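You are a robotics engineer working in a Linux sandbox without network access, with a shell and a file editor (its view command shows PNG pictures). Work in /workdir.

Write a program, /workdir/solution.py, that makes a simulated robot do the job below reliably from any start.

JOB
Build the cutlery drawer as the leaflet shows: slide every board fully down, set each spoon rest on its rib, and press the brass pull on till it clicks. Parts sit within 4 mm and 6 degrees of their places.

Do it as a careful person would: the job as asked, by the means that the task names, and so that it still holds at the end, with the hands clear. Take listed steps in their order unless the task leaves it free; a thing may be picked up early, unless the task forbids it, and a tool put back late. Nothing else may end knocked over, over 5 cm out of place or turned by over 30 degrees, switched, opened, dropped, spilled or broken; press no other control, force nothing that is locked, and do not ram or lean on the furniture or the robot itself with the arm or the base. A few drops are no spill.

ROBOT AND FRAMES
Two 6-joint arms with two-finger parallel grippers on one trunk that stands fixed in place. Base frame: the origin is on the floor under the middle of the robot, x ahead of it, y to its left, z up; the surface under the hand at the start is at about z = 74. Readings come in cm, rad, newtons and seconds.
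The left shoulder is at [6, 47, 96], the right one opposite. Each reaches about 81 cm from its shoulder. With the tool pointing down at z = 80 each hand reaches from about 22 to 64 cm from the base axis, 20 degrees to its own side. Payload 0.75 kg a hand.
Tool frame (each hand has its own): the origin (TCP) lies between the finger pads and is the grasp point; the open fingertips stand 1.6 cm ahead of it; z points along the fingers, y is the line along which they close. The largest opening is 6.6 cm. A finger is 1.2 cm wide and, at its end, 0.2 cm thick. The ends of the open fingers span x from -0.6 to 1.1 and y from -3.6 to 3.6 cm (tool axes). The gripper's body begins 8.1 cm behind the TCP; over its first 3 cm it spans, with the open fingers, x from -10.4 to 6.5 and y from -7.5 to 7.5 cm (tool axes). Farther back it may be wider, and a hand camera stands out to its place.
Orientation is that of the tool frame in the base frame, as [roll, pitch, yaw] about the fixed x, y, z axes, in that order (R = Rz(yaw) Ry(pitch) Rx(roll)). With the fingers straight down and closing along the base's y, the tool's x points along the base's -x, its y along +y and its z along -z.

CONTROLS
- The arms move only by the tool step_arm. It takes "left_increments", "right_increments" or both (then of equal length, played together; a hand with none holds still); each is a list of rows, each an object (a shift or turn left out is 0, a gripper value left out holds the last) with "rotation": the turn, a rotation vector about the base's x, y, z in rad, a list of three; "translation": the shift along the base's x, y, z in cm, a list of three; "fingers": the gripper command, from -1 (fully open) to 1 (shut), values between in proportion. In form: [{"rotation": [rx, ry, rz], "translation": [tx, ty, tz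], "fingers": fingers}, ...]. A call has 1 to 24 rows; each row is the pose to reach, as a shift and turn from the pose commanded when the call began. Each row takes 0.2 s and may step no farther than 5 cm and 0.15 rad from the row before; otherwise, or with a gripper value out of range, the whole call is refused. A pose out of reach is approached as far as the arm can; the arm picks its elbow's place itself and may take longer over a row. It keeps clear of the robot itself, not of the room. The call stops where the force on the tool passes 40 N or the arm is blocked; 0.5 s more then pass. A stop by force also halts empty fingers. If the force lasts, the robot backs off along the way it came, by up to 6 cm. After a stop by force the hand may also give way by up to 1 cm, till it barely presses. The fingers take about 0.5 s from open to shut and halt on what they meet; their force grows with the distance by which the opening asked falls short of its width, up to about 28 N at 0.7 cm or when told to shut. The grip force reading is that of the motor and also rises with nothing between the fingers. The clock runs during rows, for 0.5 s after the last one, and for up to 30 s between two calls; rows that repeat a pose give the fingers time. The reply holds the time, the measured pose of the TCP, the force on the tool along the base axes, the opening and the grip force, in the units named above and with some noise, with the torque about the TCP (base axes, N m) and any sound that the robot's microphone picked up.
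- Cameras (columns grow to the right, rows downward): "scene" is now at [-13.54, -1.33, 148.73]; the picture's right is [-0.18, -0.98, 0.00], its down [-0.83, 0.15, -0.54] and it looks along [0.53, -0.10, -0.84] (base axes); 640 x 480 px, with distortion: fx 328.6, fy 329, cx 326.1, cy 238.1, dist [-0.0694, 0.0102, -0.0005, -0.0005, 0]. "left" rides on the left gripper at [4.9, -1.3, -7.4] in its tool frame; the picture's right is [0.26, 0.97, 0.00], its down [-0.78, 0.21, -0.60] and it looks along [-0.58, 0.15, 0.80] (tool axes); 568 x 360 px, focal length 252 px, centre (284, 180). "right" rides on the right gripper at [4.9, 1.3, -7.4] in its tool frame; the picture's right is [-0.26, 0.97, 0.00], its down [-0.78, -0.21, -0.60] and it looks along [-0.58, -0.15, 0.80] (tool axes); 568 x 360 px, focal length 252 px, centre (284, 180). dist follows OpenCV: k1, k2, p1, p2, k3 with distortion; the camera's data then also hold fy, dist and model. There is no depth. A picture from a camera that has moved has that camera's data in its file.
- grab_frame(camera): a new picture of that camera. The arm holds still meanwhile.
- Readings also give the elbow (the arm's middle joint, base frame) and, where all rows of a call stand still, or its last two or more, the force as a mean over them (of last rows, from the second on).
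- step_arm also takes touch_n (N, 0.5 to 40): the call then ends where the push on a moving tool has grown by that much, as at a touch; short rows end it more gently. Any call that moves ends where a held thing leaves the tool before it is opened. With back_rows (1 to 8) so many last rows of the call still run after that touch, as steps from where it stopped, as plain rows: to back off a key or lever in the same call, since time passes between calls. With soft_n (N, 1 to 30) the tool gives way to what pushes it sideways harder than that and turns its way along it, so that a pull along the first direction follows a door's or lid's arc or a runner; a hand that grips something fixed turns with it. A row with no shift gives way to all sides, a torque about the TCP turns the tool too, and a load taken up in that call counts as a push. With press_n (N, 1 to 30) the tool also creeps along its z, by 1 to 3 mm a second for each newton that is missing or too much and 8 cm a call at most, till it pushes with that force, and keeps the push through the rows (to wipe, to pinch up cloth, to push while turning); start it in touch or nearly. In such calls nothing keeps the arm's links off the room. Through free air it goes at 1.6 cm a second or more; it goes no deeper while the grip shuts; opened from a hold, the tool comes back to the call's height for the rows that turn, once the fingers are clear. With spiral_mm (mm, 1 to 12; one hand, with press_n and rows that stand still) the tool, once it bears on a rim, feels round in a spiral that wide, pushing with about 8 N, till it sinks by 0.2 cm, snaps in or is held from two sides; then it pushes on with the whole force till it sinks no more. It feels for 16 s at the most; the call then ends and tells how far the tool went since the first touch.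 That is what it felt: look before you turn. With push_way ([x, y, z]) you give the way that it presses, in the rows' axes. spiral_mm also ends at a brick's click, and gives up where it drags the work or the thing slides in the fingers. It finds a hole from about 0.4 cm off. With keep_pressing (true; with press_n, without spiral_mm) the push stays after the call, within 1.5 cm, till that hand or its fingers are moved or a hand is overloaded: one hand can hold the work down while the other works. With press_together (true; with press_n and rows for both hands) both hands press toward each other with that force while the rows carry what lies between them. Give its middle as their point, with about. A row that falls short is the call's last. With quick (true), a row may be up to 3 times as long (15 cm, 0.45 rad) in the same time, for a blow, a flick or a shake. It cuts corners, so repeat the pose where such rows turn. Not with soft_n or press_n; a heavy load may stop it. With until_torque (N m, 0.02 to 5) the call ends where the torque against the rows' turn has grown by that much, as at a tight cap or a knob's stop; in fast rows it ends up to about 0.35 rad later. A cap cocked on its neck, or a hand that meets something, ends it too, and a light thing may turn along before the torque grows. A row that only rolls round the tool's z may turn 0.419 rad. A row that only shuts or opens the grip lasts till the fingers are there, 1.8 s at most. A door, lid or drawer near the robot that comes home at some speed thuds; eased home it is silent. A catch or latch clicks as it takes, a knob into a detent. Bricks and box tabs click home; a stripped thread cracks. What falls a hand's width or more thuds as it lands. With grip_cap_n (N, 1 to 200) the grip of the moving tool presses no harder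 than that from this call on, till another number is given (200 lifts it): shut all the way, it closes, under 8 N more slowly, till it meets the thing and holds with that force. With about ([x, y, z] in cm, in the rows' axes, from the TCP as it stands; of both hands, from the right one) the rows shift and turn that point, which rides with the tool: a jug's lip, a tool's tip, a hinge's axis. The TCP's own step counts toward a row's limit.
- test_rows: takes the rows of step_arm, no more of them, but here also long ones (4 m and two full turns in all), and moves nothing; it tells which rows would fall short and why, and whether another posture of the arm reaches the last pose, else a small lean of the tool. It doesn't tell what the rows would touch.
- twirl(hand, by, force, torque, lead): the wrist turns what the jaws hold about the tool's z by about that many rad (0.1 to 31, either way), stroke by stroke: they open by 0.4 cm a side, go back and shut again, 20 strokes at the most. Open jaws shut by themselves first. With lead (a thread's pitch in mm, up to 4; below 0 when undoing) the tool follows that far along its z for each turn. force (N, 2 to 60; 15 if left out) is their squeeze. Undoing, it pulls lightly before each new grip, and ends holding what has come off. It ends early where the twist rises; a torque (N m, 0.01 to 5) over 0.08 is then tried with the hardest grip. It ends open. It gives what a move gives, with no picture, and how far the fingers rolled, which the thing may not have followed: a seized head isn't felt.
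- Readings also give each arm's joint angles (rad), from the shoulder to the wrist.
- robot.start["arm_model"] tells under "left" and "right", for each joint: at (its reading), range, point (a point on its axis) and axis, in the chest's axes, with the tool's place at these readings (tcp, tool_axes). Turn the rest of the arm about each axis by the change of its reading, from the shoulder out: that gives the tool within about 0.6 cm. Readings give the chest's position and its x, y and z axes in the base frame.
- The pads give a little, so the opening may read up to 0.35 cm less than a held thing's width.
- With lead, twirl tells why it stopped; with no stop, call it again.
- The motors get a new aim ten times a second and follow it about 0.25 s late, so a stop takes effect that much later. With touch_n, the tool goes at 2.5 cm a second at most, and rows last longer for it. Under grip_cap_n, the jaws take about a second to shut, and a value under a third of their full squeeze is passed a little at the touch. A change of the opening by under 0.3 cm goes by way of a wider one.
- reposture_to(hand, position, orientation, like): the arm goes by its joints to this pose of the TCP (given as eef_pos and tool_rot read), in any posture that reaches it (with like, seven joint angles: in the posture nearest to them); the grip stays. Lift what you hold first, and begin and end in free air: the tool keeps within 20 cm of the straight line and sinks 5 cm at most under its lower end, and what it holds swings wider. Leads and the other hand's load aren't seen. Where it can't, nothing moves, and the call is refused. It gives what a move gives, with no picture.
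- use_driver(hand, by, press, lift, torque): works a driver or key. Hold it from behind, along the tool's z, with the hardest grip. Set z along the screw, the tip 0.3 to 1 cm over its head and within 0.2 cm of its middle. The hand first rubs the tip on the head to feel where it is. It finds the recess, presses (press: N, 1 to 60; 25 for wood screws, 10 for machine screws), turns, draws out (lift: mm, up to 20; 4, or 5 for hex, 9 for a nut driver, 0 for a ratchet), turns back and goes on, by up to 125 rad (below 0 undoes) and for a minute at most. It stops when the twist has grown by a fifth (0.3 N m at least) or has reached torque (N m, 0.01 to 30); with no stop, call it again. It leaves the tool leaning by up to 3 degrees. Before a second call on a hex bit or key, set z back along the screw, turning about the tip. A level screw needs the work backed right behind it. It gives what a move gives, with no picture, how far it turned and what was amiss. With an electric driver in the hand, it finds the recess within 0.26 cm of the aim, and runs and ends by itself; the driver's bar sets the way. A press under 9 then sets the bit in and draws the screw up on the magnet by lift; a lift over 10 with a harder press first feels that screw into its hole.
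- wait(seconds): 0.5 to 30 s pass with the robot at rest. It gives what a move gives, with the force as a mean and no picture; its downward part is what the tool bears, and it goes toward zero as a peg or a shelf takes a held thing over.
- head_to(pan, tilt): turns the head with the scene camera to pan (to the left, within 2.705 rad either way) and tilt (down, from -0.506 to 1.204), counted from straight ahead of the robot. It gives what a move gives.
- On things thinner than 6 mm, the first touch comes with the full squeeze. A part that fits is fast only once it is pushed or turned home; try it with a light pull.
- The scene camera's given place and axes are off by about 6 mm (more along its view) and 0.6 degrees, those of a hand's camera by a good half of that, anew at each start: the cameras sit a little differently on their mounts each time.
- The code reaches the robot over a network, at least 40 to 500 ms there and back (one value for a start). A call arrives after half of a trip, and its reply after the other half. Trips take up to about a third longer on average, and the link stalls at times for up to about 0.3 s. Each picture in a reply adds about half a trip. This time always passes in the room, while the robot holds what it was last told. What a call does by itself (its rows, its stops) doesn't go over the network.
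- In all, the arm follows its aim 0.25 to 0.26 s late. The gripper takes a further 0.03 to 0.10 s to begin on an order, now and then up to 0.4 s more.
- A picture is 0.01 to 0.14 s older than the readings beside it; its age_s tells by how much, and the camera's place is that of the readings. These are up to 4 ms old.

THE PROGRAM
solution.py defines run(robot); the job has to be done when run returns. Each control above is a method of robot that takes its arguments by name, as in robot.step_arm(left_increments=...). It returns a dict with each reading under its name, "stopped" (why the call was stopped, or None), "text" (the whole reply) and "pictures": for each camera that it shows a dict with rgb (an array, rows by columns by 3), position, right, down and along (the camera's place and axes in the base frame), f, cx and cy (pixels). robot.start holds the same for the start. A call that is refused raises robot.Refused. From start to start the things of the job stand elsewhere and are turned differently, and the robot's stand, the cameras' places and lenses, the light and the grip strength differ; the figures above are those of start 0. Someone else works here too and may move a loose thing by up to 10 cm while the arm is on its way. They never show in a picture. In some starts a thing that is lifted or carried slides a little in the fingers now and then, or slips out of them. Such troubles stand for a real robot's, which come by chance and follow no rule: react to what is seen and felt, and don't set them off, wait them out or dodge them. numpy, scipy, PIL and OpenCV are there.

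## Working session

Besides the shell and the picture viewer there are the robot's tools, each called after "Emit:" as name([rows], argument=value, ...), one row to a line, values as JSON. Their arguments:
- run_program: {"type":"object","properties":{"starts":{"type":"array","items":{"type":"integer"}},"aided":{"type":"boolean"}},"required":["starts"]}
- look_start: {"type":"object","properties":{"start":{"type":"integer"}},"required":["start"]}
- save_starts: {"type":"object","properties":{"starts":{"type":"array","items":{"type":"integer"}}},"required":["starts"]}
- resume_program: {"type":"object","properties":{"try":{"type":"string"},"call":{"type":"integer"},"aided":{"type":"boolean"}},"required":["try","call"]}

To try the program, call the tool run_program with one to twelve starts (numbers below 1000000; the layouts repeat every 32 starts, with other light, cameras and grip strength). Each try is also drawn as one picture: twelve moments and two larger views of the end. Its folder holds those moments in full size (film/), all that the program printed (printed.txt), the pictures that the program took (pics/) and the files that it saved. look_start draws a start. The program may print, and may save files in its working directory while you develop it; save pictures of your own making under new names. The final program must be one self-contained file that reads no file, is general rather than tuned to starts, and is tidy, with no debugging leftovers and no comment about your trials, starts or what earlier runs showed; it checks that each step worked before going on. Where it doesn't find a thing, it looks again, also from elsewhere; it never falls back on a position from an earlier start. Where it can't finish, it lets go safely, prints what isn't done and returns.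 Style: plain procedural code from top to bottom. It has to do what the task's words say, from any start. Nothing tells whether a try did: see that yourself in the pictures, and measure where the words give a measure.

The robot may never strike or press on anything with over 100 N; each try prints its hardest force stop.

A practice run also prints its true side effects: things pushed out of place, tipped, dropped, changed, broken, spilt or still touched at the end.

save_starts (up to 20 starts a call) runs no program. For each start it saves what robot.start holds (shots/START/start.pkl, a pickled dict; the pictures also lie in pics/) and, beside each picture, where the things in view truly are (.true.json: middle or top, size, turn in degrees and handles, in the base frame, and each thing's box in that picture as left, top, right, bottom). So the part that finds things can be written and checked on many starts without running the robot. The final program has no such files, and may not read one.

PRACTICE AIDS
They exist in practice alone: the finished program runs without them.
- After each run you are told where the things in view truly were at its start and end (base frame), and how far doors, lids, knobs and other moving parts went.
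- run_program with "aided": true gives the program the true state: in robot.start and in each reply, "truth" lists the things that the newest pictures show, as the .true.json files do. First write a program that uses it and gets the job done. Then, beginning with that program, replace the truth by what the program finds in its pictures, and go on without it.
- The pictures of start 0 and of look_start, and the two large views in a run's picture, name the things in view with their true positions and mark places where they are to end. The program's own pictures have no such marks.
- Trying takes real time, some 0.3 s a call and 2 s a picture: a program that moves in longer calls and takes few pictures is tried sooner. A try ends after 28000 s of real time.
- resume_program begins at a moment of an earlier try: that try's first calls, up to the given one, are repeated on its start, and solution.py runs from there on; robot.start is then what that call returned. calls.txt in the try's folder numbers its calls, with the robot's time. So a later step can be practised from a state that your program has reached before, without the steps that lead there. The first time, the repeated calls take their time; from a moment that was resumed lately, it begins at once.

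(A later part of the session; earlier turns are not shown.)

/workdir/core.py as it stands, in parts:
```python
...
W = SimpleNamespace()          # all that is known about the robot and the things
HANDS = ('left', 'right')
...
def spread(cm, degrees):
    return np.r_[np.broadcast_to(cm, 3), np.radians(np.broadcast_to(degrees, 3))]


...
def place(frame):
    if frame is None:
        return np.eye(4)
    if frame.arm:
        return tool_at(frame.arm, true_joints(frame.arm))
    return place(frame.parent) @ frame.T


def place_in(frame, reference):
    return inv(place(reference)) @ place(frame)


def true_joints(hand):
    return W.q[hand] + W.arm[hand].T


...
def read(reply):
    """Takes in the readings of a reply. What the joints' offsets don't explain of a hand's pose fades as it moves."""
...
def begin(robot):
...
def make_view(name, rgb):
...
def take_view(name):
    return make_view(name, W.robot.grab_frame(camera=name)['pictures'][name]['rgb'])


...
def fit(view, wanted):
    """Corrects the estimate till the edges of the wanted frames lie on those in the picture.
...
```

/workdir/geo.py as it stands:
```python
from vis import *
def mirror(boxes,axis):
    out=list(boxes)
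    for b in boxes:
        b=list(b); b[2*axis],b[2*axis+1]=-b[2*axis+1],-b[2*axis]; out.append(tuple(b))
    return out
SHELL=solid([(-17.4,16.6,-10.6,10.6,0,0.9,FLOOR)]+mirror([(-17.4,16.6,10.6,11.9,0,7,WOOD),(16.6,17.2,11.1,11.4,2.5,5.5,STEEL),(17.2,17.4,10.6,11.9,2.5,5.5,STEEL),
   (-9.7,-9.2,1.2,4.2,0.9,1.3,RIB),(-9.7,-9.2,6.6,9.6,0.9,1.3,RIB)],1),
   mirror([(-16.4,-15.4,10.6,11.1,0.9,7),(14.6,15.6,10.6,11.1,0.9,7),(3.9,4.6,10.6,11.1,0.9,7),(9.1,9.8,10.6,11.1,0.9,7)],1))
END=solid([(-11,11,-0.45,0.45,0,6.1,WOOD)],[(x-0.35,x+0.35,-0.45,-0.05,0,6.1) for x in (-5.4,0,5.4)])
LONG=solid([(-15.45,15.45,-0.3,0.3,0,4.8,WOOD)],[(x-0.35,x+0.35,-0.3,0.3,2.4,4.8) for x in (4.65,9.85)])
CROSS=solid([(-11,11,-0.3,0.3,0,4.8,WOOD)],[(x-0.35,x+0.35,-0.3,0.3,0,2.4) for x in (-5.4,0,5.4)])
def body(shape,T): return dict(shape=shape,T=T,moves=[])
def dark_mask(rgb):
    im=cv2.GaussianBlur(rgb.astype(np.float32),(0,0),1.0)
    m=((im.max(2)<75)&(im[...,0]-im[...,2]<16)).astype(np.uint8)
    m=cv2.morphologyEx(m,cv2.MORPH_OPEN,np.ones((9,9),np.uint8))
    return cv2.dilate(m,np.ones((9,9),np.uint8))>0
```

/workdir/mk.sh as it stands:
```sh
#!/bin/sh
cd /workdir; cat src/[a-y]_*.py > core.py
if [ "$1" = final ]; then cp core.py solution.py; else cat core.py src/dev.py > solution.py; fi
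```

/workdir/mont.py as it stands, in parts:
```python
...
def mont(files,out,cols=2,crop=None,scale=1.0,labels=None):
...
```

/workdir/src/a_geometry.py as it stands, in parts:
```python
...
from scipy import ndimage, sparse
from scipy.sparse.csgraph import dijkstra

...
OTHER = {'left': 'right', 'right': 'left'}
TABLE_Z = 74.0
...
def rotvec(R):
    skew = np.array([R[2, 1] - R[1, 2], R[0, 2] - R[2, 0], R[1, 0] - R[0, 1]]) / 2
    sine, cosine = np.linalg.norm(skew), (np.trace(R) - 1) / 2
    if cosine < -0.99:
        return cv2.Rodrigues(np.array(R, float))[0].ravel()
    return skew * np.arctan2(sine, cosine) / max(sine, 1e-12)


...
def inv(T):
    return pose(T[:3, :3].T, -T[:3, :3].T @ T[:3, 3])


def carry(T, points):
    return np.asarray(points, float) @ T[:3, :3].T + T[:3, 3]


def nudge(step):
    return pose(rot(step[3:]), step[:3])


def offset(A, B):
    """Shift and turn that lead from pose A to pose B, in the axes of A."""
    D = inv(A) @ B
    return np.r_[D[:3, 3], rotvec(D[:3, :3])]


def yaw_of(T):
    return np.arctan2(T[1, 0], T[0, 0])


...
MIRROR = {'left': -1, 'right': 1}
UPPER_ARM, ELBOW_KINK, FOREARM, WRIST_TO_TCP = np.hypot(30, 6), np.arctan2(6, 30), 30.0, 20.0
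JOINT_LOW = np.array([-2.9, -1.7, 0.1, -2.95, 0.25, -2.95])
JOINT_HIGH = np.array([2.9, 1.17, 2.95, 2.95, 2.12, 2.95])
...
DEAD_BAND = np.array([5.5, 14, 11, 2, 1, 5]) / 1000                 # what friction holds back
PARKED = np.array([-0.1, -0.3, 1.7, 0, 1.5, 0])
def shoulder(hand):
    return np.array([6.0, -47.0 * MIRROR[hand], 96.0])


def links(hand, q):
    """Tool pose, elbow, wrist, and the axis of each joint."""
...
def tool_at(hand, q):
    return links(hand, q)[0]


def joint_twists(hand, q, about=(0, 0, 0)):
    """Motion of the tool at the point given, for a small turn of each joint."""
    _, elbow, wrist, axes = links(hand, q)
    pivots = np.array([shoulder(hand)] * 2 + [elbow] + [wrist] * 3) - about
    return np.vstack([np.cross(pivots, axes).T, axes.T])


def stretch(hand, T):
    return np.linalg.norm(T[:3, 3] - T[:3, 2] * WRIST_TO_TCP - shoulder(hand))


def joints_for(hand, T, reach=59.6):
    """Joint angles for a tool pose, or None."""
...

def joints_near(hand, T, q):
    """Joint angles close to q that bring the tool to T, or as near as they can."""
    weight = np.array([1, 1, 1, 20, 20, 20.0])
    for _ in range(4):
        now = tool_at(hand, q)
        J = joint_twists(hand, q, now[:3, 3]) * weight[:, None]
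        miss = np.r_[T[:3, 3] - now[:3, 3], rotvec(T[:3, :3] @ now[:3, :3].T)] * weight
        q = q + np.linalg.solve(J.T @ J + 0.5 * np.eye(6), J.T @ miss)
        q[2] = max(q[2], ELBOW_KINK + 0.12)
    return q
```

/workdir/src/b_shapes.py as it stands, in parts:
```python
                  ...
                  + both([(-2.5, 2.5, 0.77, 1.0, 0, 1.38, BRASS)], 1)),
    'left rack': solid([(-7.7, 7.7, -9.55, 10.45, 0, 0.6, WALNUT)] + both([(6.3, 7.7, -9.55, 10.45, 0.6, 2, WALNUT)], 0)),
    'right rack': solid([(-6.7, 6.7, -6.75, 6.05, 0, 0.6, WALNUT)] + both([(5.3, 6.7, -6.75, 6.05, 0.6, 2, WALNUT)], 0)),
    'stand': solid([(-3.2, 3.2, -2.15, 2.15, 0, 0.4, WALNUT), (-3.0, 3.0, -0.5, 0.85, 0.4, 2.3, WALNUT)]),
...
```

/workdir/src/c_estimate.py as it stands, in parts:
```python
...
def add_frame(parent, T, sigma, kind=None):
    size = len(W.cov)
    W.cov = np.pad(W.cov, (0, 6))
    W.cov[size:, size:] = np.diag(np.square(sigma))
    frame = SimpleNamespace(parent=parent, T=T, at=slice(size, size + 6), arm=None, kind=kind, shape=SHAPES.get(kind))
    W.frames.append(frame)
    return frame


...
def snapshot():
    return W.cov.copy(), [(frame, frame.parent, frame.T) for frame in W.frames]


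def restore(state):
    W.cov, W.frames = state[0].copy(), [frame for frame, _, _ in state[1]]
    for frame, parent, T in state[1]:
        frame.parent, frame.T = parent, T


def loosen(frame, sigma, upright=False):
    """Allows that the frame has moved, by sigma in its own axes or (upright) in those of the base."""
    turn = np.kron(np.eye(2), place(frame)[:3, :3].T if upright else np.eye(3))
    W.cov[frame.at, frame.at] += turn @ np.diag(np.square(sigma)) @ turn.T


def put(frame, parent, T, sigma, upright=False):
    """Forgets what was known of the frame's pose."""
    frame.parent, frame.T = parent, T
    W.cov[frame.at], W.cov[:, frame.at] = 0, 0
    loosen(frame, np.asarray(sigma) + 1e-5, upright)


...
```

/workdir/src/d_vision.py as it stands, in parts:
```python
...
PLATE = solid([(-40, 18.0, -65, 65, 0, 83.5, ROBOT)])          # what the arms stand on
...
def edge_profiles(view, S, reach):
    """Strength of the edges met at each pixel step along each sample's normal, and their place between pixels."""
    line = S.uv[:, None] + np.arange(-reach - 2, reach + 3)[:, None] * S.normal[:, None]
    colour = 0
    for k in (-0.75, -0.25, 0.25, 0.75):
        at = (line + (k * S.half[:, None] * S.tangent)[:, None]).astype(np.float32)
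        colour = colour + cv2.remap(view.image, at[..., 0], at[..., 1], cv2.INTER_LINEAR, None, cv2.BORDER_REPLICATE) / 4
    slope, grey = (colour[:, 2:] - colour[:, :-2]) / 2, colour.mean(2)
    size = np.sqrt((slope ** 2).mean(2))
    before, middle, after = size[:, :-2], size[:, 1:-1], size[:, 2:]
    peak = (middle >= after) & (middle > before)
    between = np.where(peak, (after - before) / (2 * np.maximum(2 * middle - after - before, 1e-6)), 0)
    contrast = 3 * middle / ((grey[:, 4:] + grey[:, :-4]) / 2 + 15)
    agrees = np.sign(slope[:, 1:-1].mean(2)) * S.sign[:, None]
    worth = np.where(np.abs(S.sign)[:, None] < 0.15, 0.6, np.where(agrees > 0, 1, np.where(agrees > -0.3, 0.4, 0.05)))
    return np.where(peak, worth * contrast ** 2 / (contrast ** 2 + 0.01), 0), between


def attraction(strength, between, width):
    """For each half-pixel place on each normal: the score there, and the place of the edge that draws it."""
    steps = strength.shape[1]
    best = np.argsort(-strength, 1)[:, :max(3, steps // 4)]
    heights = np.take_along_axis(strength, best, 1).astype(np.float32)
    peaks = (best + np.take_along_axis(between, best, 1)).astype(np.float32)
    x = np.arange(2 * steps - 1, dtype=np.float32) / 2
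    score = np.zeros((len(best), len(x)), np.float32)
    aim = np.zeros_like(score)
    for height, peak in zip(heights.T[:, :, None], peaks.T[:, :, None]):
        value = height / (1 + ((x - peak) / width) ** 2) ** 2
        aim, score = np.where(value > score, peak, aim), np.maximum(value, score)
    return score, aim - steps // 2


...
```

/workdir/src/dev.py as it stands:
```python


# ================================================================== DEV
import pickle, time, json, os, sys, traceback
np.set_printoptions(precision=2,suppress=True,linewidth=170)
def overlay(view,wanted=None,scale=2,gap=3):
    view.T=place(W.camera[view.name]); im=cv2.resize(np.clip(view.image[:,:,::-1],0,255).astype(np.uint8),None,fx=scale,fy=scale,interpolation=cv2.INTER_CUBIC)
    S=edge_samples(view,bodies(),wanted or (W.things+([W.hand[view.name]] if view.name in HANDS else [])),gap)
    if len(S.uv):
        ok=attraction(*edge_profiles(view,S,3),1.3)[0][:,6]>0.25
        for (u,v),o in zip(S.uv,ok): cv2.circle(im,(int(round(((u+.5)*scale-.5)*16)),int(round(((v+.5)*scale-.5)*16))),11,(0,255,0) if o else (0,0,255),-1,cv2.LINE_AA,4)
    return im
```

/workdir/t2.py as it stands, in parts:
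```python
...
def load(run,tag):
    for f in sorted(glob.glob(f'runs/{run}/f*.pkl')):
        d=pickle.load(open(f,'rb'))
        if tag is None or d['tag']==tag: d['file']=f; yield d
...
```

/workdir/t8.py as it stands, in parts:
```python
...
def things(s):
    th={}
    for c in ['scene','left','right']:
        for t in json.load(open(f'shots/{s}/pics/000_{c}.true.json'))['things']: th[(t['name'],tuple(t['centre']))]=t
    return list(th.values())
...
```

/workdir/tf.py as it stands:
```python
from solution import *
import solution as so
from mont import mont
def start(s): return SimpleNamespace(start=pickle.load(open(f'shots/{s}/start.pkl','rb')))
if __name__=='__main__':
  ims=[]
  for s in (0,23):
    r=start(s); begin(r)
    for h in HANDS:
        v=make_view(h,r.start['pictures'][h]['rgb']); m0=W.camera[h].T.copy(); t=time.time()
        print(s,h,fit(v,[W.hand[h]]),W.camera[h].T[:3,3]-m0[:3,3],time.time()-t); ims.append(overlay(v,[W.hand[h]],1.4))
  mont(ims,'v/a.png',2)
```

View /workdir/start0/pics/000_scene.png

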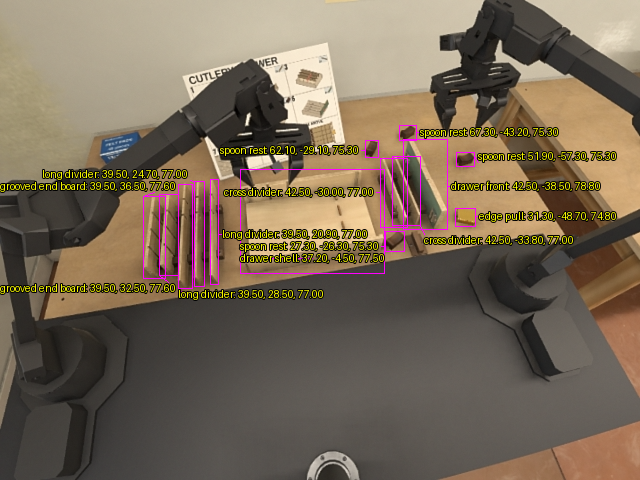

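```bash
cd /workdir; cat mont.py; cat t2.py | head -40; ls runs; ls runs/011_start1 runs/008_start25 | head -30
```

```text
import sys, cv2, numpy as np
def mont(files,out,cols=2,crop=None,scale=1.0,labels=None):
    ims=[]
    for i,f in enumerate(files):
        im=cv2.imread(f) if isinstance(f,str) else f
        if crop: im=im[crop[1]:crop[3],crop[0]:crop[2]]
        im=cv2.resize(im,None,fx=scale,fy=scale,interpolation=cv2.INTER_CUBIC)
        cv2.putText(im,str(labels[i] if labels else i),(4,16),0,0.55,(0,255,255),2)
        ims.append(im)
    h=max(i.shape[0] for i in ims); w=max(i.shape[1] for i in ims)
    rows=(len(ims)+cols-1)//cols
    M=np.zeros((rows*h,cols*w,3),np.uint8)
    for i,im in enumerate(ims):
        M[(i//cols)*h:(i//cols)*h+im.shape[0],(i%cols)*w:(i%cols)*w+im.shape[1]]=im
    cv2.imwrite(out,M)
from geo import *
from mont import mont
import glob
def load(run,tag):
    for f in sorted(glob.glob(f'runs/{run}/f*.pkl')):
        d=pickle.load(open(f,'rb'))
        if tag is None or d['tag']==tag: d['file']=f; yield d
def truth(run,name):
    s=int(run.split('start')[1])%32; th={}
    for c in ['scene','left','right']:
        for t in json.load(open(f'shots/{s}/pics/000_{c}.true.json'))['things']: th[(t['name'],tuple(t['centre']))]=t
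    return [t for t in th.values() if t['name']==name]
import json
if __name__=='__main__':
  ims=[];lab=[]
  for run in ('007_start2','007_start20','007_start22'):
    for d in load(run,'edge pull'):
        v=d['pictures']['right']['rgb'][:,:,::-1]
        hsv=cv2.cvtColor(np.ascontiguousarray(v),cv2.COLOR_BGR2HSV); m=(hsv[...,1]>170)&(hsv[...,2]>70)&(hsv[...,0]>16)&(hsv[...,0]<30)
        m[200:]=0; m[:,400:]=0
        c=np.median(np.argwhere(m),0)[::-1] if m.sum()>200 else (245,100)
        im=cv2.getRectSubPix(np.ascontiguousarray(v),(150,130),(int(c[0])+.5,int(c[1])+.5))
        ims.append(im); lab.append(d['file'][-11:-4])
  print(len(ims)); mont(ims[:12],'v/a.png',4,None,2.6,lab)
002_start1
004_start1
005_start23
006_start23
007_start2
007_start20
007_start22
008_start25
008_start3
009_start20
010_start20
011_start1
012_start20
013_start20
013_start5
014_start20
015_start20
runs/008_start25:
calls.txt
f000.pkl
f000.png
f001.pkl
f001.png
f002.pkl
f002.png
f003.pkl
f003.png
f004.pkl
f004.png
f005.pkl
f005.png
f006.pkl
f006.png
f007.pkl
f007.png
f008.pkl
f008.png
film
film.png
pics
printed.txt
solution.py

runs/011_start1:
calls.txt
f000.pkl
f000.png
```

```bash
cd /workdir; sed -i 's/^FINGER = .*/FINGER = ((-0.31, 0.69, 0.0, 0.18, 1.62), (-2.74, 2.13, 0.67, 3.19, -5.4))       # tip and root: x, x, inner y, outer y, z/' src/b_shapes.py; ./mk.sh; cat > tf3.py <<'E'
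from tf import *
ims=[];lab=[];M=[]
for s in range(32):
    r=start(s); begin(r)
    for h in HANDS:
        v=make_view(h,r.start['pictures'][h]['rgb']); m0=W.camera[h].T.copy()
        sh=fit(v,[W.hand[h]])[0]; M.append(np.r_[W.camera[h].T[:3,3]-m0[:3,3],sh,v.surprise])
        if sh<0.7 or v.surprise>4: print(s,h,M[-1]); ims.append(overlay(v,[W.hand[h]],1)); lab.append(f'{s}{h}')
M=np.array(M); print(M[0::2].mean(0),M[0::2].std(0),M[1::2].mean(0),M[1::2].std(0))
mont(ims[:6],'v/a.png',3,labels=lab)
E
rm -f v/a.png; python tf3.py
```

```text
11 left [-0.71  0.22  0.06  0.45  3.01]
14 left [ 0.64 -0.03 -0.91  0.91  4.45]
20 left [-0.52  0.31 -0.2   0.69  3.18]
[-0.09  0.01 -0.13  0.91  2.27] [0.38 0.23 0.33 0.1  0.86] [-0.16 -0.01  0.09  0.96  1.89] [0.24 0.21 0.27 0.02 0.74]
```

View /workdir/v/a.png

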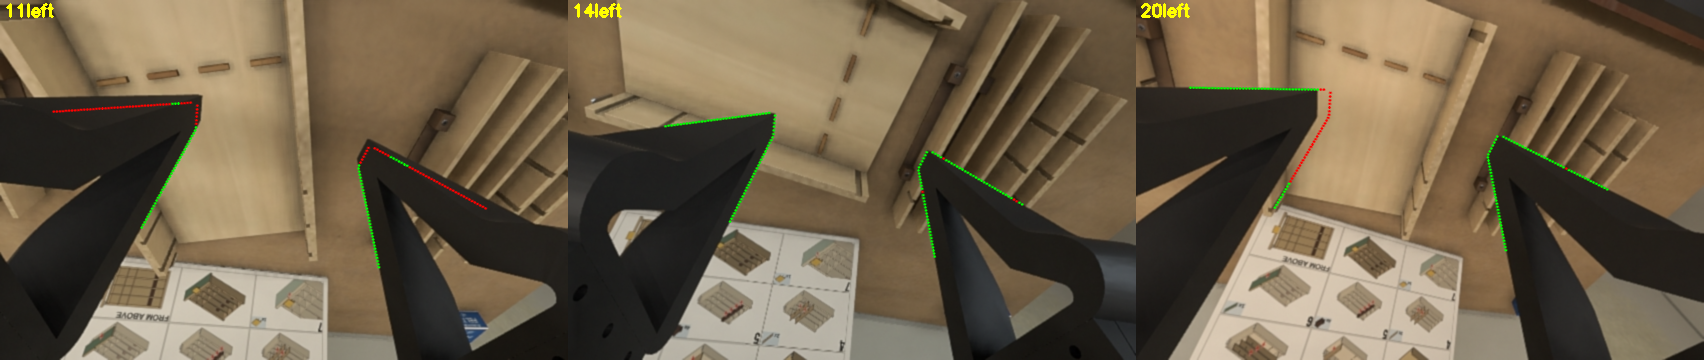

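```bash
cd /workdir; cat t8.py; sed -n 1,80p ex.py; python - <<'E'
import json,pickle
print(json.load(open('shots/18/pics/000_scene.true.json'))['things'][:3])
d=pickle.load(open('shots/18/start.pkl','rb'))
for j in d['arm_model']['right']['joints'] if isinstance(d['arm_model']['right'],dict) and 'joints' in d['arm_model']['right'] else [d['arm_model']['right']]: print(j)
E
```

```text
from t2 import *
from scipy import ndimage
def things(s):
    th={}
    for c in ['scene','left','right']:
        for t in json.load(open(f'shots/{s}/pics/000_{c}.true.json'))['things']: th[(t['name'],tuple(t['centre']))]=t
    return list(th.values())
TG={'endB':[((-15.94,0),1,2.7,25,80.3)],'endF':[((15.34,0),1,2.7,25,80.3)],'long':[((-.3,y),0,7,25,79) for y in(-5.46,5.46)],
    'cross':[((x,0),1,2.73,25,79) for x in(3.93,9.45)],'rest':[((-9.35,y),1,0,15,77.3) for y in(-8.25,8.25)],'front':[((18.2,0),1,4,25,82)],'pull':[((19.2,0),1,0,30,83.3)]}
X,Y,A=np.meshgrid(np.arange(28,62,1.),np.arange(-20,12,1.),np.radians(np.arange(-360,361,5.)),indexing='ij'); ca,sa=np.cos(A),np.sin(A)
def need(h,k):
    out=0*X
    for p,ax,off,tilt,z in TG[k]:
        best=99+0*X
        for s in np.linspace(-1,1,5):
            a=np.radians(tilt)*s; l=np.array(p,float); l[ax]+=off*s+20*np.sin(a); S=shoulder(h)
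            best=np.minimum(best,np.sqrt((X+ca*l[0]-sa*l[1]-S[0])**2+(Y+sa*l[0]+ca*l[1]-S[1])**2+(z+20*np.cos(a)+5-96)**2))
        out=np.maximum(out,best)
    return out
N={k:need('left' if k in('endB','endF','long') else 'right',k) for k in TG}
def corners(c,yaw,size,n=8):
    u=np.linspace(-.5,.5,n); P=np.array([(a*size[0],b*size[1]) for a in u for b in u if max(abs(a),abs(b))>.49]); return c[:2]+P@Rz(yaw)[:2,:2].T
def blocked(O,m):
    b=np.zeros(X.shape,bool)
    for o in O: b|=(np.abs(ca*(o[0]-X)+sa*(o[1]-Y))<17.4+m)&(np.abs(-sa*(o[0]-X)+ca*(o[1]-Y))<11.9+m)
    return b
for s in range(32):
    T=things(s); sh=[t for t in T if t['name']=='drawer shell'][0]; c=np.array(sh['centre'][:2]); yaw=np.radians(sh['yaw'])
    x=[t for t in T if t['name']=='long divider'][0]['centre'][0]; edge=x-22
    box=lambda names,n=10:[corners(np.array(t['centre']),np.radians(t['yaw']),t['size'],n) for t in T if t['name'] in names]
    fixed=[corners(np.array([x,28.95]),0,(15.4,20)),corners(np.array([x+3,-34.55]),0,(13.4,12.8)),corners(np.array([x-14,-33]),0,(7,4.4),4)]+box(('drawer front','cross divider','long divider'),14)+[corners(np.array(t['centre']),np.radians(t['yaw']),(42,13.2),24) for t in T if 'leaflet' in t['name']]
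    b0=blocked(np.vstack(fixed),0.5)|(X-17.4*np.abs(ca)-11.9*np.abs(sa)<18.5)|(X<edge+8); b1=b0|blocked(np.vstack(box(('spoon rest','edge pull'),4)),0.5)
    d=(X-c[0])**2+(Y-c[1])**2+((A-yaw)*15)**2; out=f'{s} {c} {sh["yaw"]:.0f}'
    for b in (b1,b0):
        lab=ndimage.label(~b,np.ones((3,3,3)))[0]; i=np.argmin(np.where(b,1e9,d)); ok=lab==lab.flat[i]
        out+=f' | yaw {np.degrees(A[ok].min()):.0f}..{np.degrees(A[ok].max()):.0f}'
        for ks in (('endB','endF','long'),('cross','rest','front','pull')):
            m=np.max([N[k] for k in ks],0); j=np.argmin(np.where(ok,m+0.002*d,999))
            out+=f' [{m.flat[j]:.0f}@{X.flat[j]:.0f},{Y.flat[j]:.0f},{np.degrees(A.flat[j]):.0f}]'
    print(out)
from kin import *
class Bot:
    def __init__(s,robot):
        s.robot=robot; s.r=robot.start; s.cmd={h:tool(s.r,h) for h in SIDE}; s.log=[]
        s.mount={'left':pose(rot([-0.544,-0.418,1.264]),[4.85,-1.27,-7.37]),'right':pose(rot([-0.449,-0.582,1.759]),[4.85,1.28,-7.39])}
        s.n=0
    def rows(s,h,Ts,f=None,**kw):
        for i in range(0,len(Ts),24):
            T0=s.cmd[h]; rows=[]
            for T in Ts[i:i+24]:
                row=dict(translation=(T[:3,3]-T0[:3,3]).tolist(),rotation=rv(T[:3,:3]@T0[:3,:3].T).tolist())
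                if f is not None: row['fingers']=f
                rows.append(row)
            s.r=s.robot.step_arm(**{h+'_increments':rows},**kw); s.cmd[h]=T
            if s.r['stopped'] or 'out of reach' in s.r['text']:
                print('STOP',s.r['stopped'],[l for l in s.r['text'].split('\n') if 'reach' in l]); s.cmd[h]=tool(s.r,h); break
        return s.r
    def goj(s,h,T,f=None):
        q0=ik(h,s.cmd[h],60.55); q1=ik(h,T)
        if q0 is None: q0=joints(s.r,h)
        n=2
        while True:
            Ts=[s.cmd[h]]+[fk(h,q0+(q1-q0)*(i+1)/n) for i in range(n)]
            if all(np.linalg.norm(a[:3,3]-b[:3,3])<3.5 and np.linalg.norm(rv(a[:3,:3]@b[:3,:3].T))<0.14 for a,b in zip(Ts,Ts[1:])): break
            n+=1
        return s.rows(h,Ts[1:],f)
    def line(s,h,T,step=2.0,f=None,**kw):
        T0=s.cmd[h]; d=T[:3,3]-T0[:3,3]; w=rv(T[:3,:3]@T0[:3,:3].T)
        n=int(max(1,np.ceil(np.linalg.norm(d)/step),np.ceil(np.linalg.norm(w)/0.12)))
        return s.rows(h,[pose(rot(w*(i+1)/n)@T0[:3,:3],T0[:3,3]+d*(i+1)/n) for i in range(n)],f,**kw)
    def snap(s,c,tag=''):
        r=s.robot.grab_frame(camera=c); d={k:v for k,v in s.r.items() if k not in('pictures','truth')}
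        d.update(r); d['cam']=c; d['tag']=tag; d['cmd']=dict(s.cmd)
        pickle.dump(d,open(f'f{s.n:03d}.pkl','wb')); cv2.imwrite(f'f{s.n:03d}.png',r['pictures'][c]['rgb'][:,:,::-1]); s.n+=1
        return d
    def view(s,h,cam,target,pix=(284,75),clear=84):
        cam=np.array(cam,float); z=np.array(target,float)-cam; z/=np.linalg.norm(z)
        ray=np.array([pix[0]-284,pix[1]-180,251.7]); ray/=np.linalg.norm(ray)
        R0=Rot.align_vectors([z],[ray])[0].as_matrix(); best=None
        for a in np.arange(0,6.28,0.1):
            T=pose(rot(z*a)@R0,cam)@inv(s.mount[h]); q=ik(h,T,59.5)
            if q is None: continue
            P=np.array([[x,y,zz,1] for x,y,zz in [(0,3.6,1.6),(0,-3.6,1.6),(-10.4,7.5,-8),(-10.4,-7.5,-8),(6.5,7.5,-8),(6.5,-7.5,-8)]])@T.T
            if P[:,2].min()<clear or q[4]<0.4: continue
            c=T[2,2]*2+0.1*abs(q[5])+0.3*abs(q[3])
            if best is None or c<best[0]: best=(c,T)
        if best is None: print('no view',h,cam,target); return None
        return best[1]
    def look(s,h,cam,target,tag='',**kw):
        T=s.view(h,cam,target,**kw)
        if T is None: return
        s.goj(h,T); return s.snap(h,tag)
[{'name': 'drawer shell', 'centre': [40.3, -3.5, 77.5], 'size': [34.8, 23.8, 7.0], 'yaw': -95.0, 'tilt': 0, 'foot_top_z': [74.0, 81.0], 'box': [247, 139, 388, 227]}, {'name': 'grooved end board', 'centre': [39.5, 36.5, 77.6], 'size': [0.9, 22.0, 6.1], 'yaw': -90.0, 'tilt': 0, 'foot_top_z': [74.6, 80.7], 'box': [156, 151, 182, 233]}, {'name': 'grooved end board', 'centre': [39.5, 32.5, 77.6], 'size': [0.9, 22.0, 6.1], 'yaw': -90.0, 'tilt': 0, 'foot_top_z': [74.6, 80.7], 'box': [172, 151, 196, 232]}]
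{'at': [0.38066, 0.11362, 0.0, 1.49697, 0.00052, 1.55142, 0.37734], 'range': [[-3.05433, 3.05433], [-1.81514, 1.22173], [0.0, 0.0], [0.03491, 3.10669], [-3.05433, 3.05433], [-1.8326, 2.19911], [-3.05433, 3.05433]], 'point': [[6.0, -47.0, -4.8], [6.0, -47.0, 0.0], [6.0, -47.0, 0.0], [14.65, -43.54, 29.13], [33.2, -36.11, 28.34], [42.48, -32.4, 27.94], [42.28, -32.47, 17.47]], 'axis': [[0.0, 0.0, 1.0], [-0.3715, 0.9284, 0.0], [0.0, 0.0, 0.0], [-0.3715, 0.9284, 0.0], [0.9277, 0.3712, -0.0397], [-0.3715, 0.9284, 0.0006], [-0.0191, -0.007, -0.9998]], 'slides': [False, False, False, False, False, False, False], 'tcp': [42.11, -32.54, 7.97], 'tool_axes': [[-0.9998, -0.0024, 0.0183], [-0.0025, 1.0, -0.007], [-0.0183, -0.007, -0.9998]]}
```

```bash
cd /workdir; python - <<'E'
import re
s=open('src/a_geometry.py').read()
a=s.index('def stretch('); b=s.index('def joints_near(')
s=s[:a]+'''def joints_for(hand, T):
    """Joint angles for one or many tool poses, and about by how many cm each is within the arm's reach."""
    s = MIRROR[hand]
    wrist = T[..., :3, 3] - T[..., :3, 2] * WRIST_TO_TCP - shoulder(hand)
    far, out = np.linalg.norm(wrist, axis=-1), np.hypot(wrist[..., 0], wrist[..., 1])
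    waist = np.arctan2(wrist[..., 1], wrist[..., 0])
    bend = np.arccos(np.clip((far ** 2 - UPPER_ARM ** 2 - FOREARM ** 2) / (2 * UPPER_ARM * FOREARM), -1, 1))
    lean = np.arctan2(out, wrist[..., 2]) - np.arctan2(FOREARM * np.sin(bend), UPPER_ARM + FOREARM * np.cos(bend))
    cw, sw, cp, sp = [f(angle)[..., None] for angle in (waist, lean + bend) for f in (np.cos, np.sin)]
    outward, sideways = cw * T[..., 0, :3] + sw * T[..., 1, :3], cw * T[..., 1, :3] - sw * T[..., 0, :3]
    across, ahead = cp * outward - sp * T[..., 2, :3], sp * outward + cp * T[..., 2, :3]
    q = np.stack([s * waist, lean - ELBOW_KINK, bend + ELBOW_KINK, s * np.arctan2(sideways[..., 2], across[..., 2]),
                  np.arccos(np.clip(ahead[..., 2], -1, 1)), s * np.arctan2(ahead[..., 1], -ahead[..., 0])], -1)
    spare = 20 * np.minimum(q - JOINT_LOW, JOINT_HIGH - q).min(-1)
    return q, np.minimum(np.minimum(LONGEST - far, out - 12), spare)


'''+s[b:]
s=s.replace("UPPER_ARM, ELBOW_KINK, FOREARM, WRIST_TO_TCP = np.hypot(30, 6), np.arctan2(6, 30), 30.0, 20.0","UPPER_ARM, ELBOW_KINK, FOREARM, WRIST_TO_TCP = np.hypot(30, 6), np.arctan2(6, 30), 30.0, 20.0\nLONGEST = 59.9                 # shoulder to wrist, short of a straight elbow")
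s=s.replace('''def yaw_of(T):''','''def between(A, B, share):
    return A @ nudge(offset(A, B) * share)


def yaw_of(T):''')
open('src/a_geometry.py','w').write(s)
s=open('src/d_vision.py').read()
s=s.replace('between = np.where(peak','fraction = np.where(peak').replace('0), between\n','0), fraction\n').replace('strength, between, width','strength, fraction, width').replace('take_along_axis(between,','take_along_axis(fraction,')
open('src/d_vision.py','w').write(s)
E
grep -n between src/d_vision.py
cat > src/f_motion.py <<'E'
# ------------------------------------------------------------------ room to move
# Hands, arms and loads are sets of spheres (x, y, z, radius); the things are boxes.

def hand_spheres(hand, opening):
    spheres = [(5.9, 1.5 * MIRROR[hand], -8, 1.7)] + [(x, 0, -12.6, 3.0) for x in (-4, -6.3, -8.6)]
    spheres += [(x, y, -9.5, 1.8) for x in (-1.1, 1.3) for y in np.linspace(-6, 6, 6)]
    spheres += [(0, 0, z, 3.7) for z in (-13, -17, -21)]
    for back in (0.15, 0.5, 0.95, 1.5, 2.2, 3.0, 4.0, 5.2, 6.6, 8.2):
        radius = 0.1 + 0.17 * back
        for x in np.linspace(radius - 0.35 - 0.33 * min(back, 7), 0.8 + 0.21 * back - radius, 3):
            spheres += [(x, s * (opening / 2 + 0.09 * back + radius), 1.62 - back, radius) for s in (-1, 1)]
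    return np.array(spheres)


def moved(T, spheres):
    """The spheres at one or many poses."""
    points = spheres[:, :3] @ np.swapaxes(T[..., :3, :3], -1, -2) + T[..., None, :3, 3]
    return np.concatenate([points, np.broadcast_to(spheres[:, 3:], points.shape[:-1] + (1,))], -1)


def arm_spheres(hand, joints):
    """Spheres of the arm, the hand and what it holds, for a list of postures."""
    riding, load = hand_spheres(hand, W.opening[hand]), W.held[hand]
    if load:
        riding = np.vstack([riding, np.pad(carry(load.T, load.shape.outline), ((0, 0), (0, 1)))])
    tool, elbow, wrist = [np.array(x) for x in zip(*[links(hand, q)[:3] for q in joints])]
    limbs = [a + (elbow - a) * share for a in (wrist, shoulder(hand)) for share in np.linspace(0.15, 1, 6)]
    return np.concatenate([moved(tool, riding), np.pad(np.stack(limbs, 1), ((0, 0), (0, 0), (0, 1)), constant_values=4.5)], 1)


def box_distance(points, low, high):
    beyond = np.maximum(low - points, points - high)
    return np.sqrt((np.maximum(beyond, 0) ** 2).sum(-1)) + np.minimum(beyond.max(-1), 0)


def obstacles(but=()):
    return [(thing.shape, place(thing)) for thing in W.things
            if not any(thing is other for other in [*but, *W.held.values()])] + [(PLATE, np.eye(4))]


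def room(spheres, things, floor=TABLE_Z):
    """For each set of spheres, its least distance from the table and from the things."""
    points, radius = spheres[..., :3], spheres[..., 3]
    gap = points[..., 2] - floor
    for shape, T in things:
        local = (points - T[:3, 3]) @ T[:3, :3]
        distance = box_distance(local, shape.low, shape.high)
        near = distance - radius < 3
        distance[near] = box_distance(local[near][:, None], shape.boxes[:, :, 0], shape.boxes[:, :, 1]).min(1)
        gap = np.minimum(gap, distance)
    return (gap - radius).min(-1)


def apart(spheres, others):
    """For each set of spheres, its least distance from the others; an arm's place is less sure than a thing's."""
    others = others[(others[:, 3] > 1) | (np.arange(len(others)) % 3 == 0)]
    return np.array([(cdist(s[:, :3], others[:, :3]) - s[:, 3:] - others[:, 3]).min() for s in spheres]) - 1.5


def arm_room(hand, joints):
    spheres, other = arm_spheres(hand, joints), OTHER[hand]
    return np.minimum(room(spheres, obstacles()), apart(spheres, arm_spheres(other, [true_joints(other)])[0]))


# ------------------------------------------------------------------ moving

def finger_command(opening):
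    return float(np.clip(1 - opening / 3.3, -1, 1))


def step(hand, rows, **options):
    read(W.robot.step_arm(**{hand + '_increments': rows}, **options))
    return not W.reply['stopped'] and 'out of reach' not in W.reply['text']


def send(hand, aims, opening=None, **options):
    """Commands the tool through these poses, a row or more for each. Tells whether it ran to the end."""
    poses = [W.aim[hand]]
    for T in aims:
        start, way = poses[-1], offset(poses[-1], T)
        count = int(max(np.linalg.norm(way[:3]) / 4.5, np.linalg.norm(way[3:]) / 0.135)) + 1
        poses += [between(start, T, (k + 1) / count) for k in range(count)]
    poses = poses[1:]
    while poses:
        start, rows = W.aim[hand], []
        for T in poses[:24]:
            turn = rotvec(T[:3, :3] @ start[:3, :3].T)
            if np.linalg.norm(turn) > 1.5:
                break
            rows.append({'translation': (T[:3, 3] - start[:3, 3]).tolist(), 'rotation': turn.tolist()})
            if opening is not None:
                rows[-1]['fingers'] = finger_command(opening)
        if not step(hand, rows, **options):
            W.aim[hand] = tool_at(hand, W.q[hand] + W.sag[hand])
            return False
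        W.aim[hand], poses = poses[len(rows) - 1], poses[len(rows):]
    return True


def strain(hand):
    """By how much each joint's command is ahead of it, the sag aside."""
    return joints_near(hand, W.aim[hand], W.q[hand]) - W.q[hand] - W.sag[hand]


def drive(hand, path, opening=None, hold=1):
    """Leads the joints through free air, with commands that allow for sag and friction, and learns the sag."""
    q, lead, aims, way = W.q[hand], strain(hand), [], np.zeros(6)
    for goal in np.array(path) - W.arm[hand].T:
        lead, way = np.clip(lead + 6 * (goal - q), -DEAD_BAND, DEAD_BAND), np.clip(way + goal - q, -DEAD_BAND, DEAD_BAND)
        q = goal
        aims.append(tool_at(hand, q + W.sag[hand] + lead))
    if not send(hand, aims + aims[-1:] * hold, opening):
        return False
    left = strain(hand)
    W.sag[hand] += np.where(np.abs(way) > 0.9 * DEAD_BAND, left - lead, left - np.clip(left, -DEAD_BAND, DEAD_BAND))
    return True


def paced(hand, corners, pace):
    """Postures, one a row, along straight joint moves between the corners, easing in and out."""
    dense = np.vstack([np.linspace(a, b, 12, endpoint=False) for a, b in zip(corners, corners[1:])] + [corners[-1]])
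    tools = [tool_at(hand, q) for q in dense]
    steps = np.array([offset(a, b) for a, b in zip(tools, tools[1:])])
    length = np.r_[0, np.cumsum(np.max([np.linalg.norm(steps[:, :3], axis=1) / 4, np.linalg.norm(steps[:, 3:], axis=1) / 0.125,
                                        np.abs(np.diff(dense, axis=0)).max(1) / 0.14], 0) + 1e-9)]
    count = int(length[-1] / pace) + 3
    speed = np.minimum(np.minimum(np.arange(count) + 1, count - np.arange(count)), 3.0)
    return np.array([np.interp(np.cumsum(speed) / speed.sum() * length[-1], length, joint) for joint in dense.T]).T


def route(hand, goal):
    """Corners of a joint path to the goal that keeps clear of everything, or None."""
    start = true_joints(hand)
    ends = arm_room(hand, [start, goal]) - 0.3

    def raised(q, angle):
        return np.clip(q + angle * np.array([0, -1, 0, 0, np.cos(q[3]), 0]), JOINT_LOW, JOINT_HIGH)

    ways = [[start, goal]] + [[start, raised(start, a), raised(goal, b), goal]
                              for a, b in ((0.1, 0.1), (0.25, 0.05), (0.05, 0.25), (0.25, 0.25), (0.45, 0.45))]
    for _ in range(40):
        via = (start + goal) / 2 + W.random.normal(size=6) * [0.4, 0.3, 0.4, 0.3, 0.3, 0.8]
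        ways.append([start, raised(start, 0.15), raised(via, 0.2), raised(goal, 0.15), goal])
    for corners in ways if ends[1] > -0.3 else []:
        path = paced(hand, corners, 0.5)
        away = [np.abs(path - q).max(1) * 8 + gap for q, gap in zip((start, goal), ends)]
        if (arm_room(hand, path) > np.minimum(np.minimum(*away), 2.5)).all():
            return corners
    return None


def travel(hand, goal, opening=None):
    """Takes the arm to a posture, sending the other one away if it is in the way."""
    if np.abs(goal - true_joints(hand)).max() < 0.03:
        return True
    corners, other = route(hand, goal), OTHER[hand]
    if corners is None and route(other, PARKED) is not None:
        travel(other, PARKED)
        corners = route(hand, goal)
    return corners is not None and drive(hand, paced(hand, corners, 0.75 if W.held[hand] else 1.0), opening)


def joints_to(hand, frame, T, q=None):
    """The posture, near the present one, that brings the hand or what it holds to T."""
    return joints_near(hand, T @ inv(place_in(frame, W.arm[hand])), true_joints(hand) if q is None else q)


def line(hand, frame, T, stride):
    """Postures that take the hand or what it holds straight to T, by about stride a row."""
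    start, path = place(frame), [true_joints(hand)]
    way = offset(start, T)
    count = int(max(np.linalg.norm(way[:3]), 20 * np.linalg.norm(way[3:])) / stride) + 1
    for k in range(count):
        path.append(joints_to(hand, frame, between(start, T, (k + 1) / count), path[-1]))
    return path[1:]


def glide(hand, frame, T, stride=1.0, opening=None):
    return drive(hand, line(hand, frame, T, stride), opening)


def settle(hand, frame, T, tolerance, tries=4):
    """Brings the hand or what it holds to T within the tolerance. Where it can, it uses the wrist, which sticks least."""
    for _ in range(tries):
        now, q = place(frame), true_joints(hand)
        miss = offset(now, T) / tolerance
        if np.abs(miss).max() < 1:
            return True
        J = np.kron(np.eye(2), now[:3, :3].T) @ joint_twists(hand, q, now[:3, 3]) / tolerance[:, None]
        turn = np.linalg.lstsq(J[:, 3:], miss, rcond=None)[0]
        if np.abs(miss - J[:, 3:] @ turn).max() < 0.85:
            drive(hand, [q + np.r_[0, 0, 0, turn]], hold=2)
        else:
            drive(hand, line(hand, frame, T, 0.5), hold=2)
    return np.abs(offset(place(frame), T) / tolerance).max() < 1


def set_fingers(hand, opening):
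    step(hand, [{'fingers': finger_command(opening)}] * 2)
E
sed -i 's/^from scipy.sparse.csgraph import dijkstra/from scipy.sparse.csgraph import dijkstra\nfrom scipy.spatial.distance import cdist/' src/a_geometry.py
./mk.sh; python - <<'E'
from tf import *
begin(start(0))
for h in HANDS:
    q=np.array([.3,.2,1.2,.4,1.3,-2]); print(joints_for(h,tool_at(h,q)), joints_for(h,np.array([tool_at(h,q)]*2))[1])
    t=time.time(); print(route(h,PARKED),time.time()-t, len(paced(h,route(h,PARKED),1)))
E
```

```text
134:    """Strength of the edges met at each pixel step along each sample's normal, and their place between pixels."""
(array([ 0.3,  0.2,  1.2,  0.4,  1.3, -2. ]), np.float64(6.760767515834274)) [6.76 6.76]
[array([ 1.1 ,  0.56,  0.8 , -0.  ,  1.8 ,  1.09]), array([-0.1, -0.3,  1.7,  0. ,  1.5,  0. ])] 0.016061782836914062 16
(array([ 0.3,  0.2,  1.2,  0.4,  1.3, -2. ]), np.float64(6.760767515834274)) [6.76 6.76]
[array([ 0.43, -0.25,  1.75, -0.  ,  1.65,  0.43]), array([-0.1, -0.3,  1.7,  0. ,  1.5,  0. ])] 0.009950637817382812 7
```

```bash
cd /workdir; cat > src/e_track.py <<'E'
# ------------------------------------------------------------------ following the things

FOUND = 0.55                   # share of its edges from which a thing counts as seen
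FIXED = ('left rack', 'right rack', 'stand', 'leaflet')
RESTING = spread((1, 1, 0.02), (0.1, 0.1, 5))
IN_HAND = spread((0.3, 0.04, 0.3), (1, 4, 0.6))
IN_SLOT = spread((0.15, 0.05, 0.1), (0.7, 0.3, 0.2))


def add_thing(kind, parent, T, sigma):
    thing = add_frame(parent, T, np.zeros(6), kind)
    thing.seat, thing.share = None, None
    put(thing, parent, T, sigma, upright=True)
    W.things.append(thing)
    return thing


def is_held(thing):
    return any(thing is load for load in W.held.values())


def in_shell():
    return [W.shell] + [thing for thing in W.things if thing.parent is W.shell]


def allow_motion(thing, amount):
    if is_held(thing):
        loosen(thing, amount * IN_HAND)
    elif thing.parent is not None:
        loosen(thing, amount * IN_SLOT)
    elif thing.kind not in FIXED:
        loosen(thing, amount * RESTING / 2, upright=True)


def match(view, wanted):
    """Fits the things to a picture, with more freedom for those that have moved. Returns those that are not there."""
    start, results, weak = snapshot(), [], []
    for freedom in (0, 1, 3):
        restore(start)
        for thing in weak:
            allow_motion(thing, freedom)
        shares = fit(view, wanted)
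        results.append((sum(share or 0 for share in shares) - 0.04 * freedom, shares, snapshot()))
        weak += [thing for thing, share in zip(wanted, shares) if share is not None and share < 0.7]
        if min([share for share in shares if share is not None], default=1) >= 0.7:
            break
        weak = list({id(thing): thing for thing in weak}.values())
    _, shares, state = max(results, key=lambda result: result[0])
    restore(state)
    for thing, share in zip(wanted, shares):
        thing.share = share
    lost = [thing for thing in wanted if thing.share is not None and thing.share < FOUND]
    if lost:
        restore(start)
        seen = [thing for thing in wanted if (thing.share or 0) >= FOUND]
        if seen:
            fit(view, seen)
    return lost


def look(camera, wanted=None):
    wanted = wanted or [thing for thing in W.things if thing.kind != 'leaflet']
    for thing in wanted:
        allow_motion(thing, 0.05)
    return match(take_view(camera), wanted)


def is_seen(thing):
    return (thing.share or 0) >= FOUND


def calibrate(hand, rgb):
    """Finds from the fingers in its picture how a hand's camera sits on its mount."""
    view, start, results = make_view(hand, rgb), snapshot(), []
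    for _ in range(8):
        restore(start)
        results.append((fit(view, [W.hand[hand]])[0] or 0, snapshot()))
        if results[-1][0] > 0.93:
            break
    share, state = max(results, key=lambda result: result[0])
    restore(state if share > 0.75 else start)
    return share > 0.75
E
sed -i 's/frame = SimpleNamespace(parent=parent, T=T, at=slice(size, size + 6), arm=None, kind=kind, shape=SHAPES.get(kind))/frame = Frame(parent=parent, T=T, at=slice(size, size + 6), arm=None, kind=kind, shape=SHAPES.get(kind))/' src/c_estimate.py; git init -q . 2>/dev/null; git checkout -q -- . 2>/dev/null; sed -i 's/frame = Frame(/frame = SimpleNamespace(name=len(W.frames), /' src/c_estimate.py; python - <<'E'
from types import SimpleNamespace as N
import numpy as np
a=N(name=1,T=np.eye(3)); b=N(name=2,T=np.eye(3)); print(a==b, a in [b], a in [b,a])
E
grep -n "SimpleNamespace(name=len" src/c_estimate.py; rm -rf .git
```

```text
False False True
8:    frame = SimpleNamespace(name=len(W.frames), parent=parent, T=T, at=slice(size, size + 6), arm=None, kind=kind, shape=SHAPES.get(kind))
```

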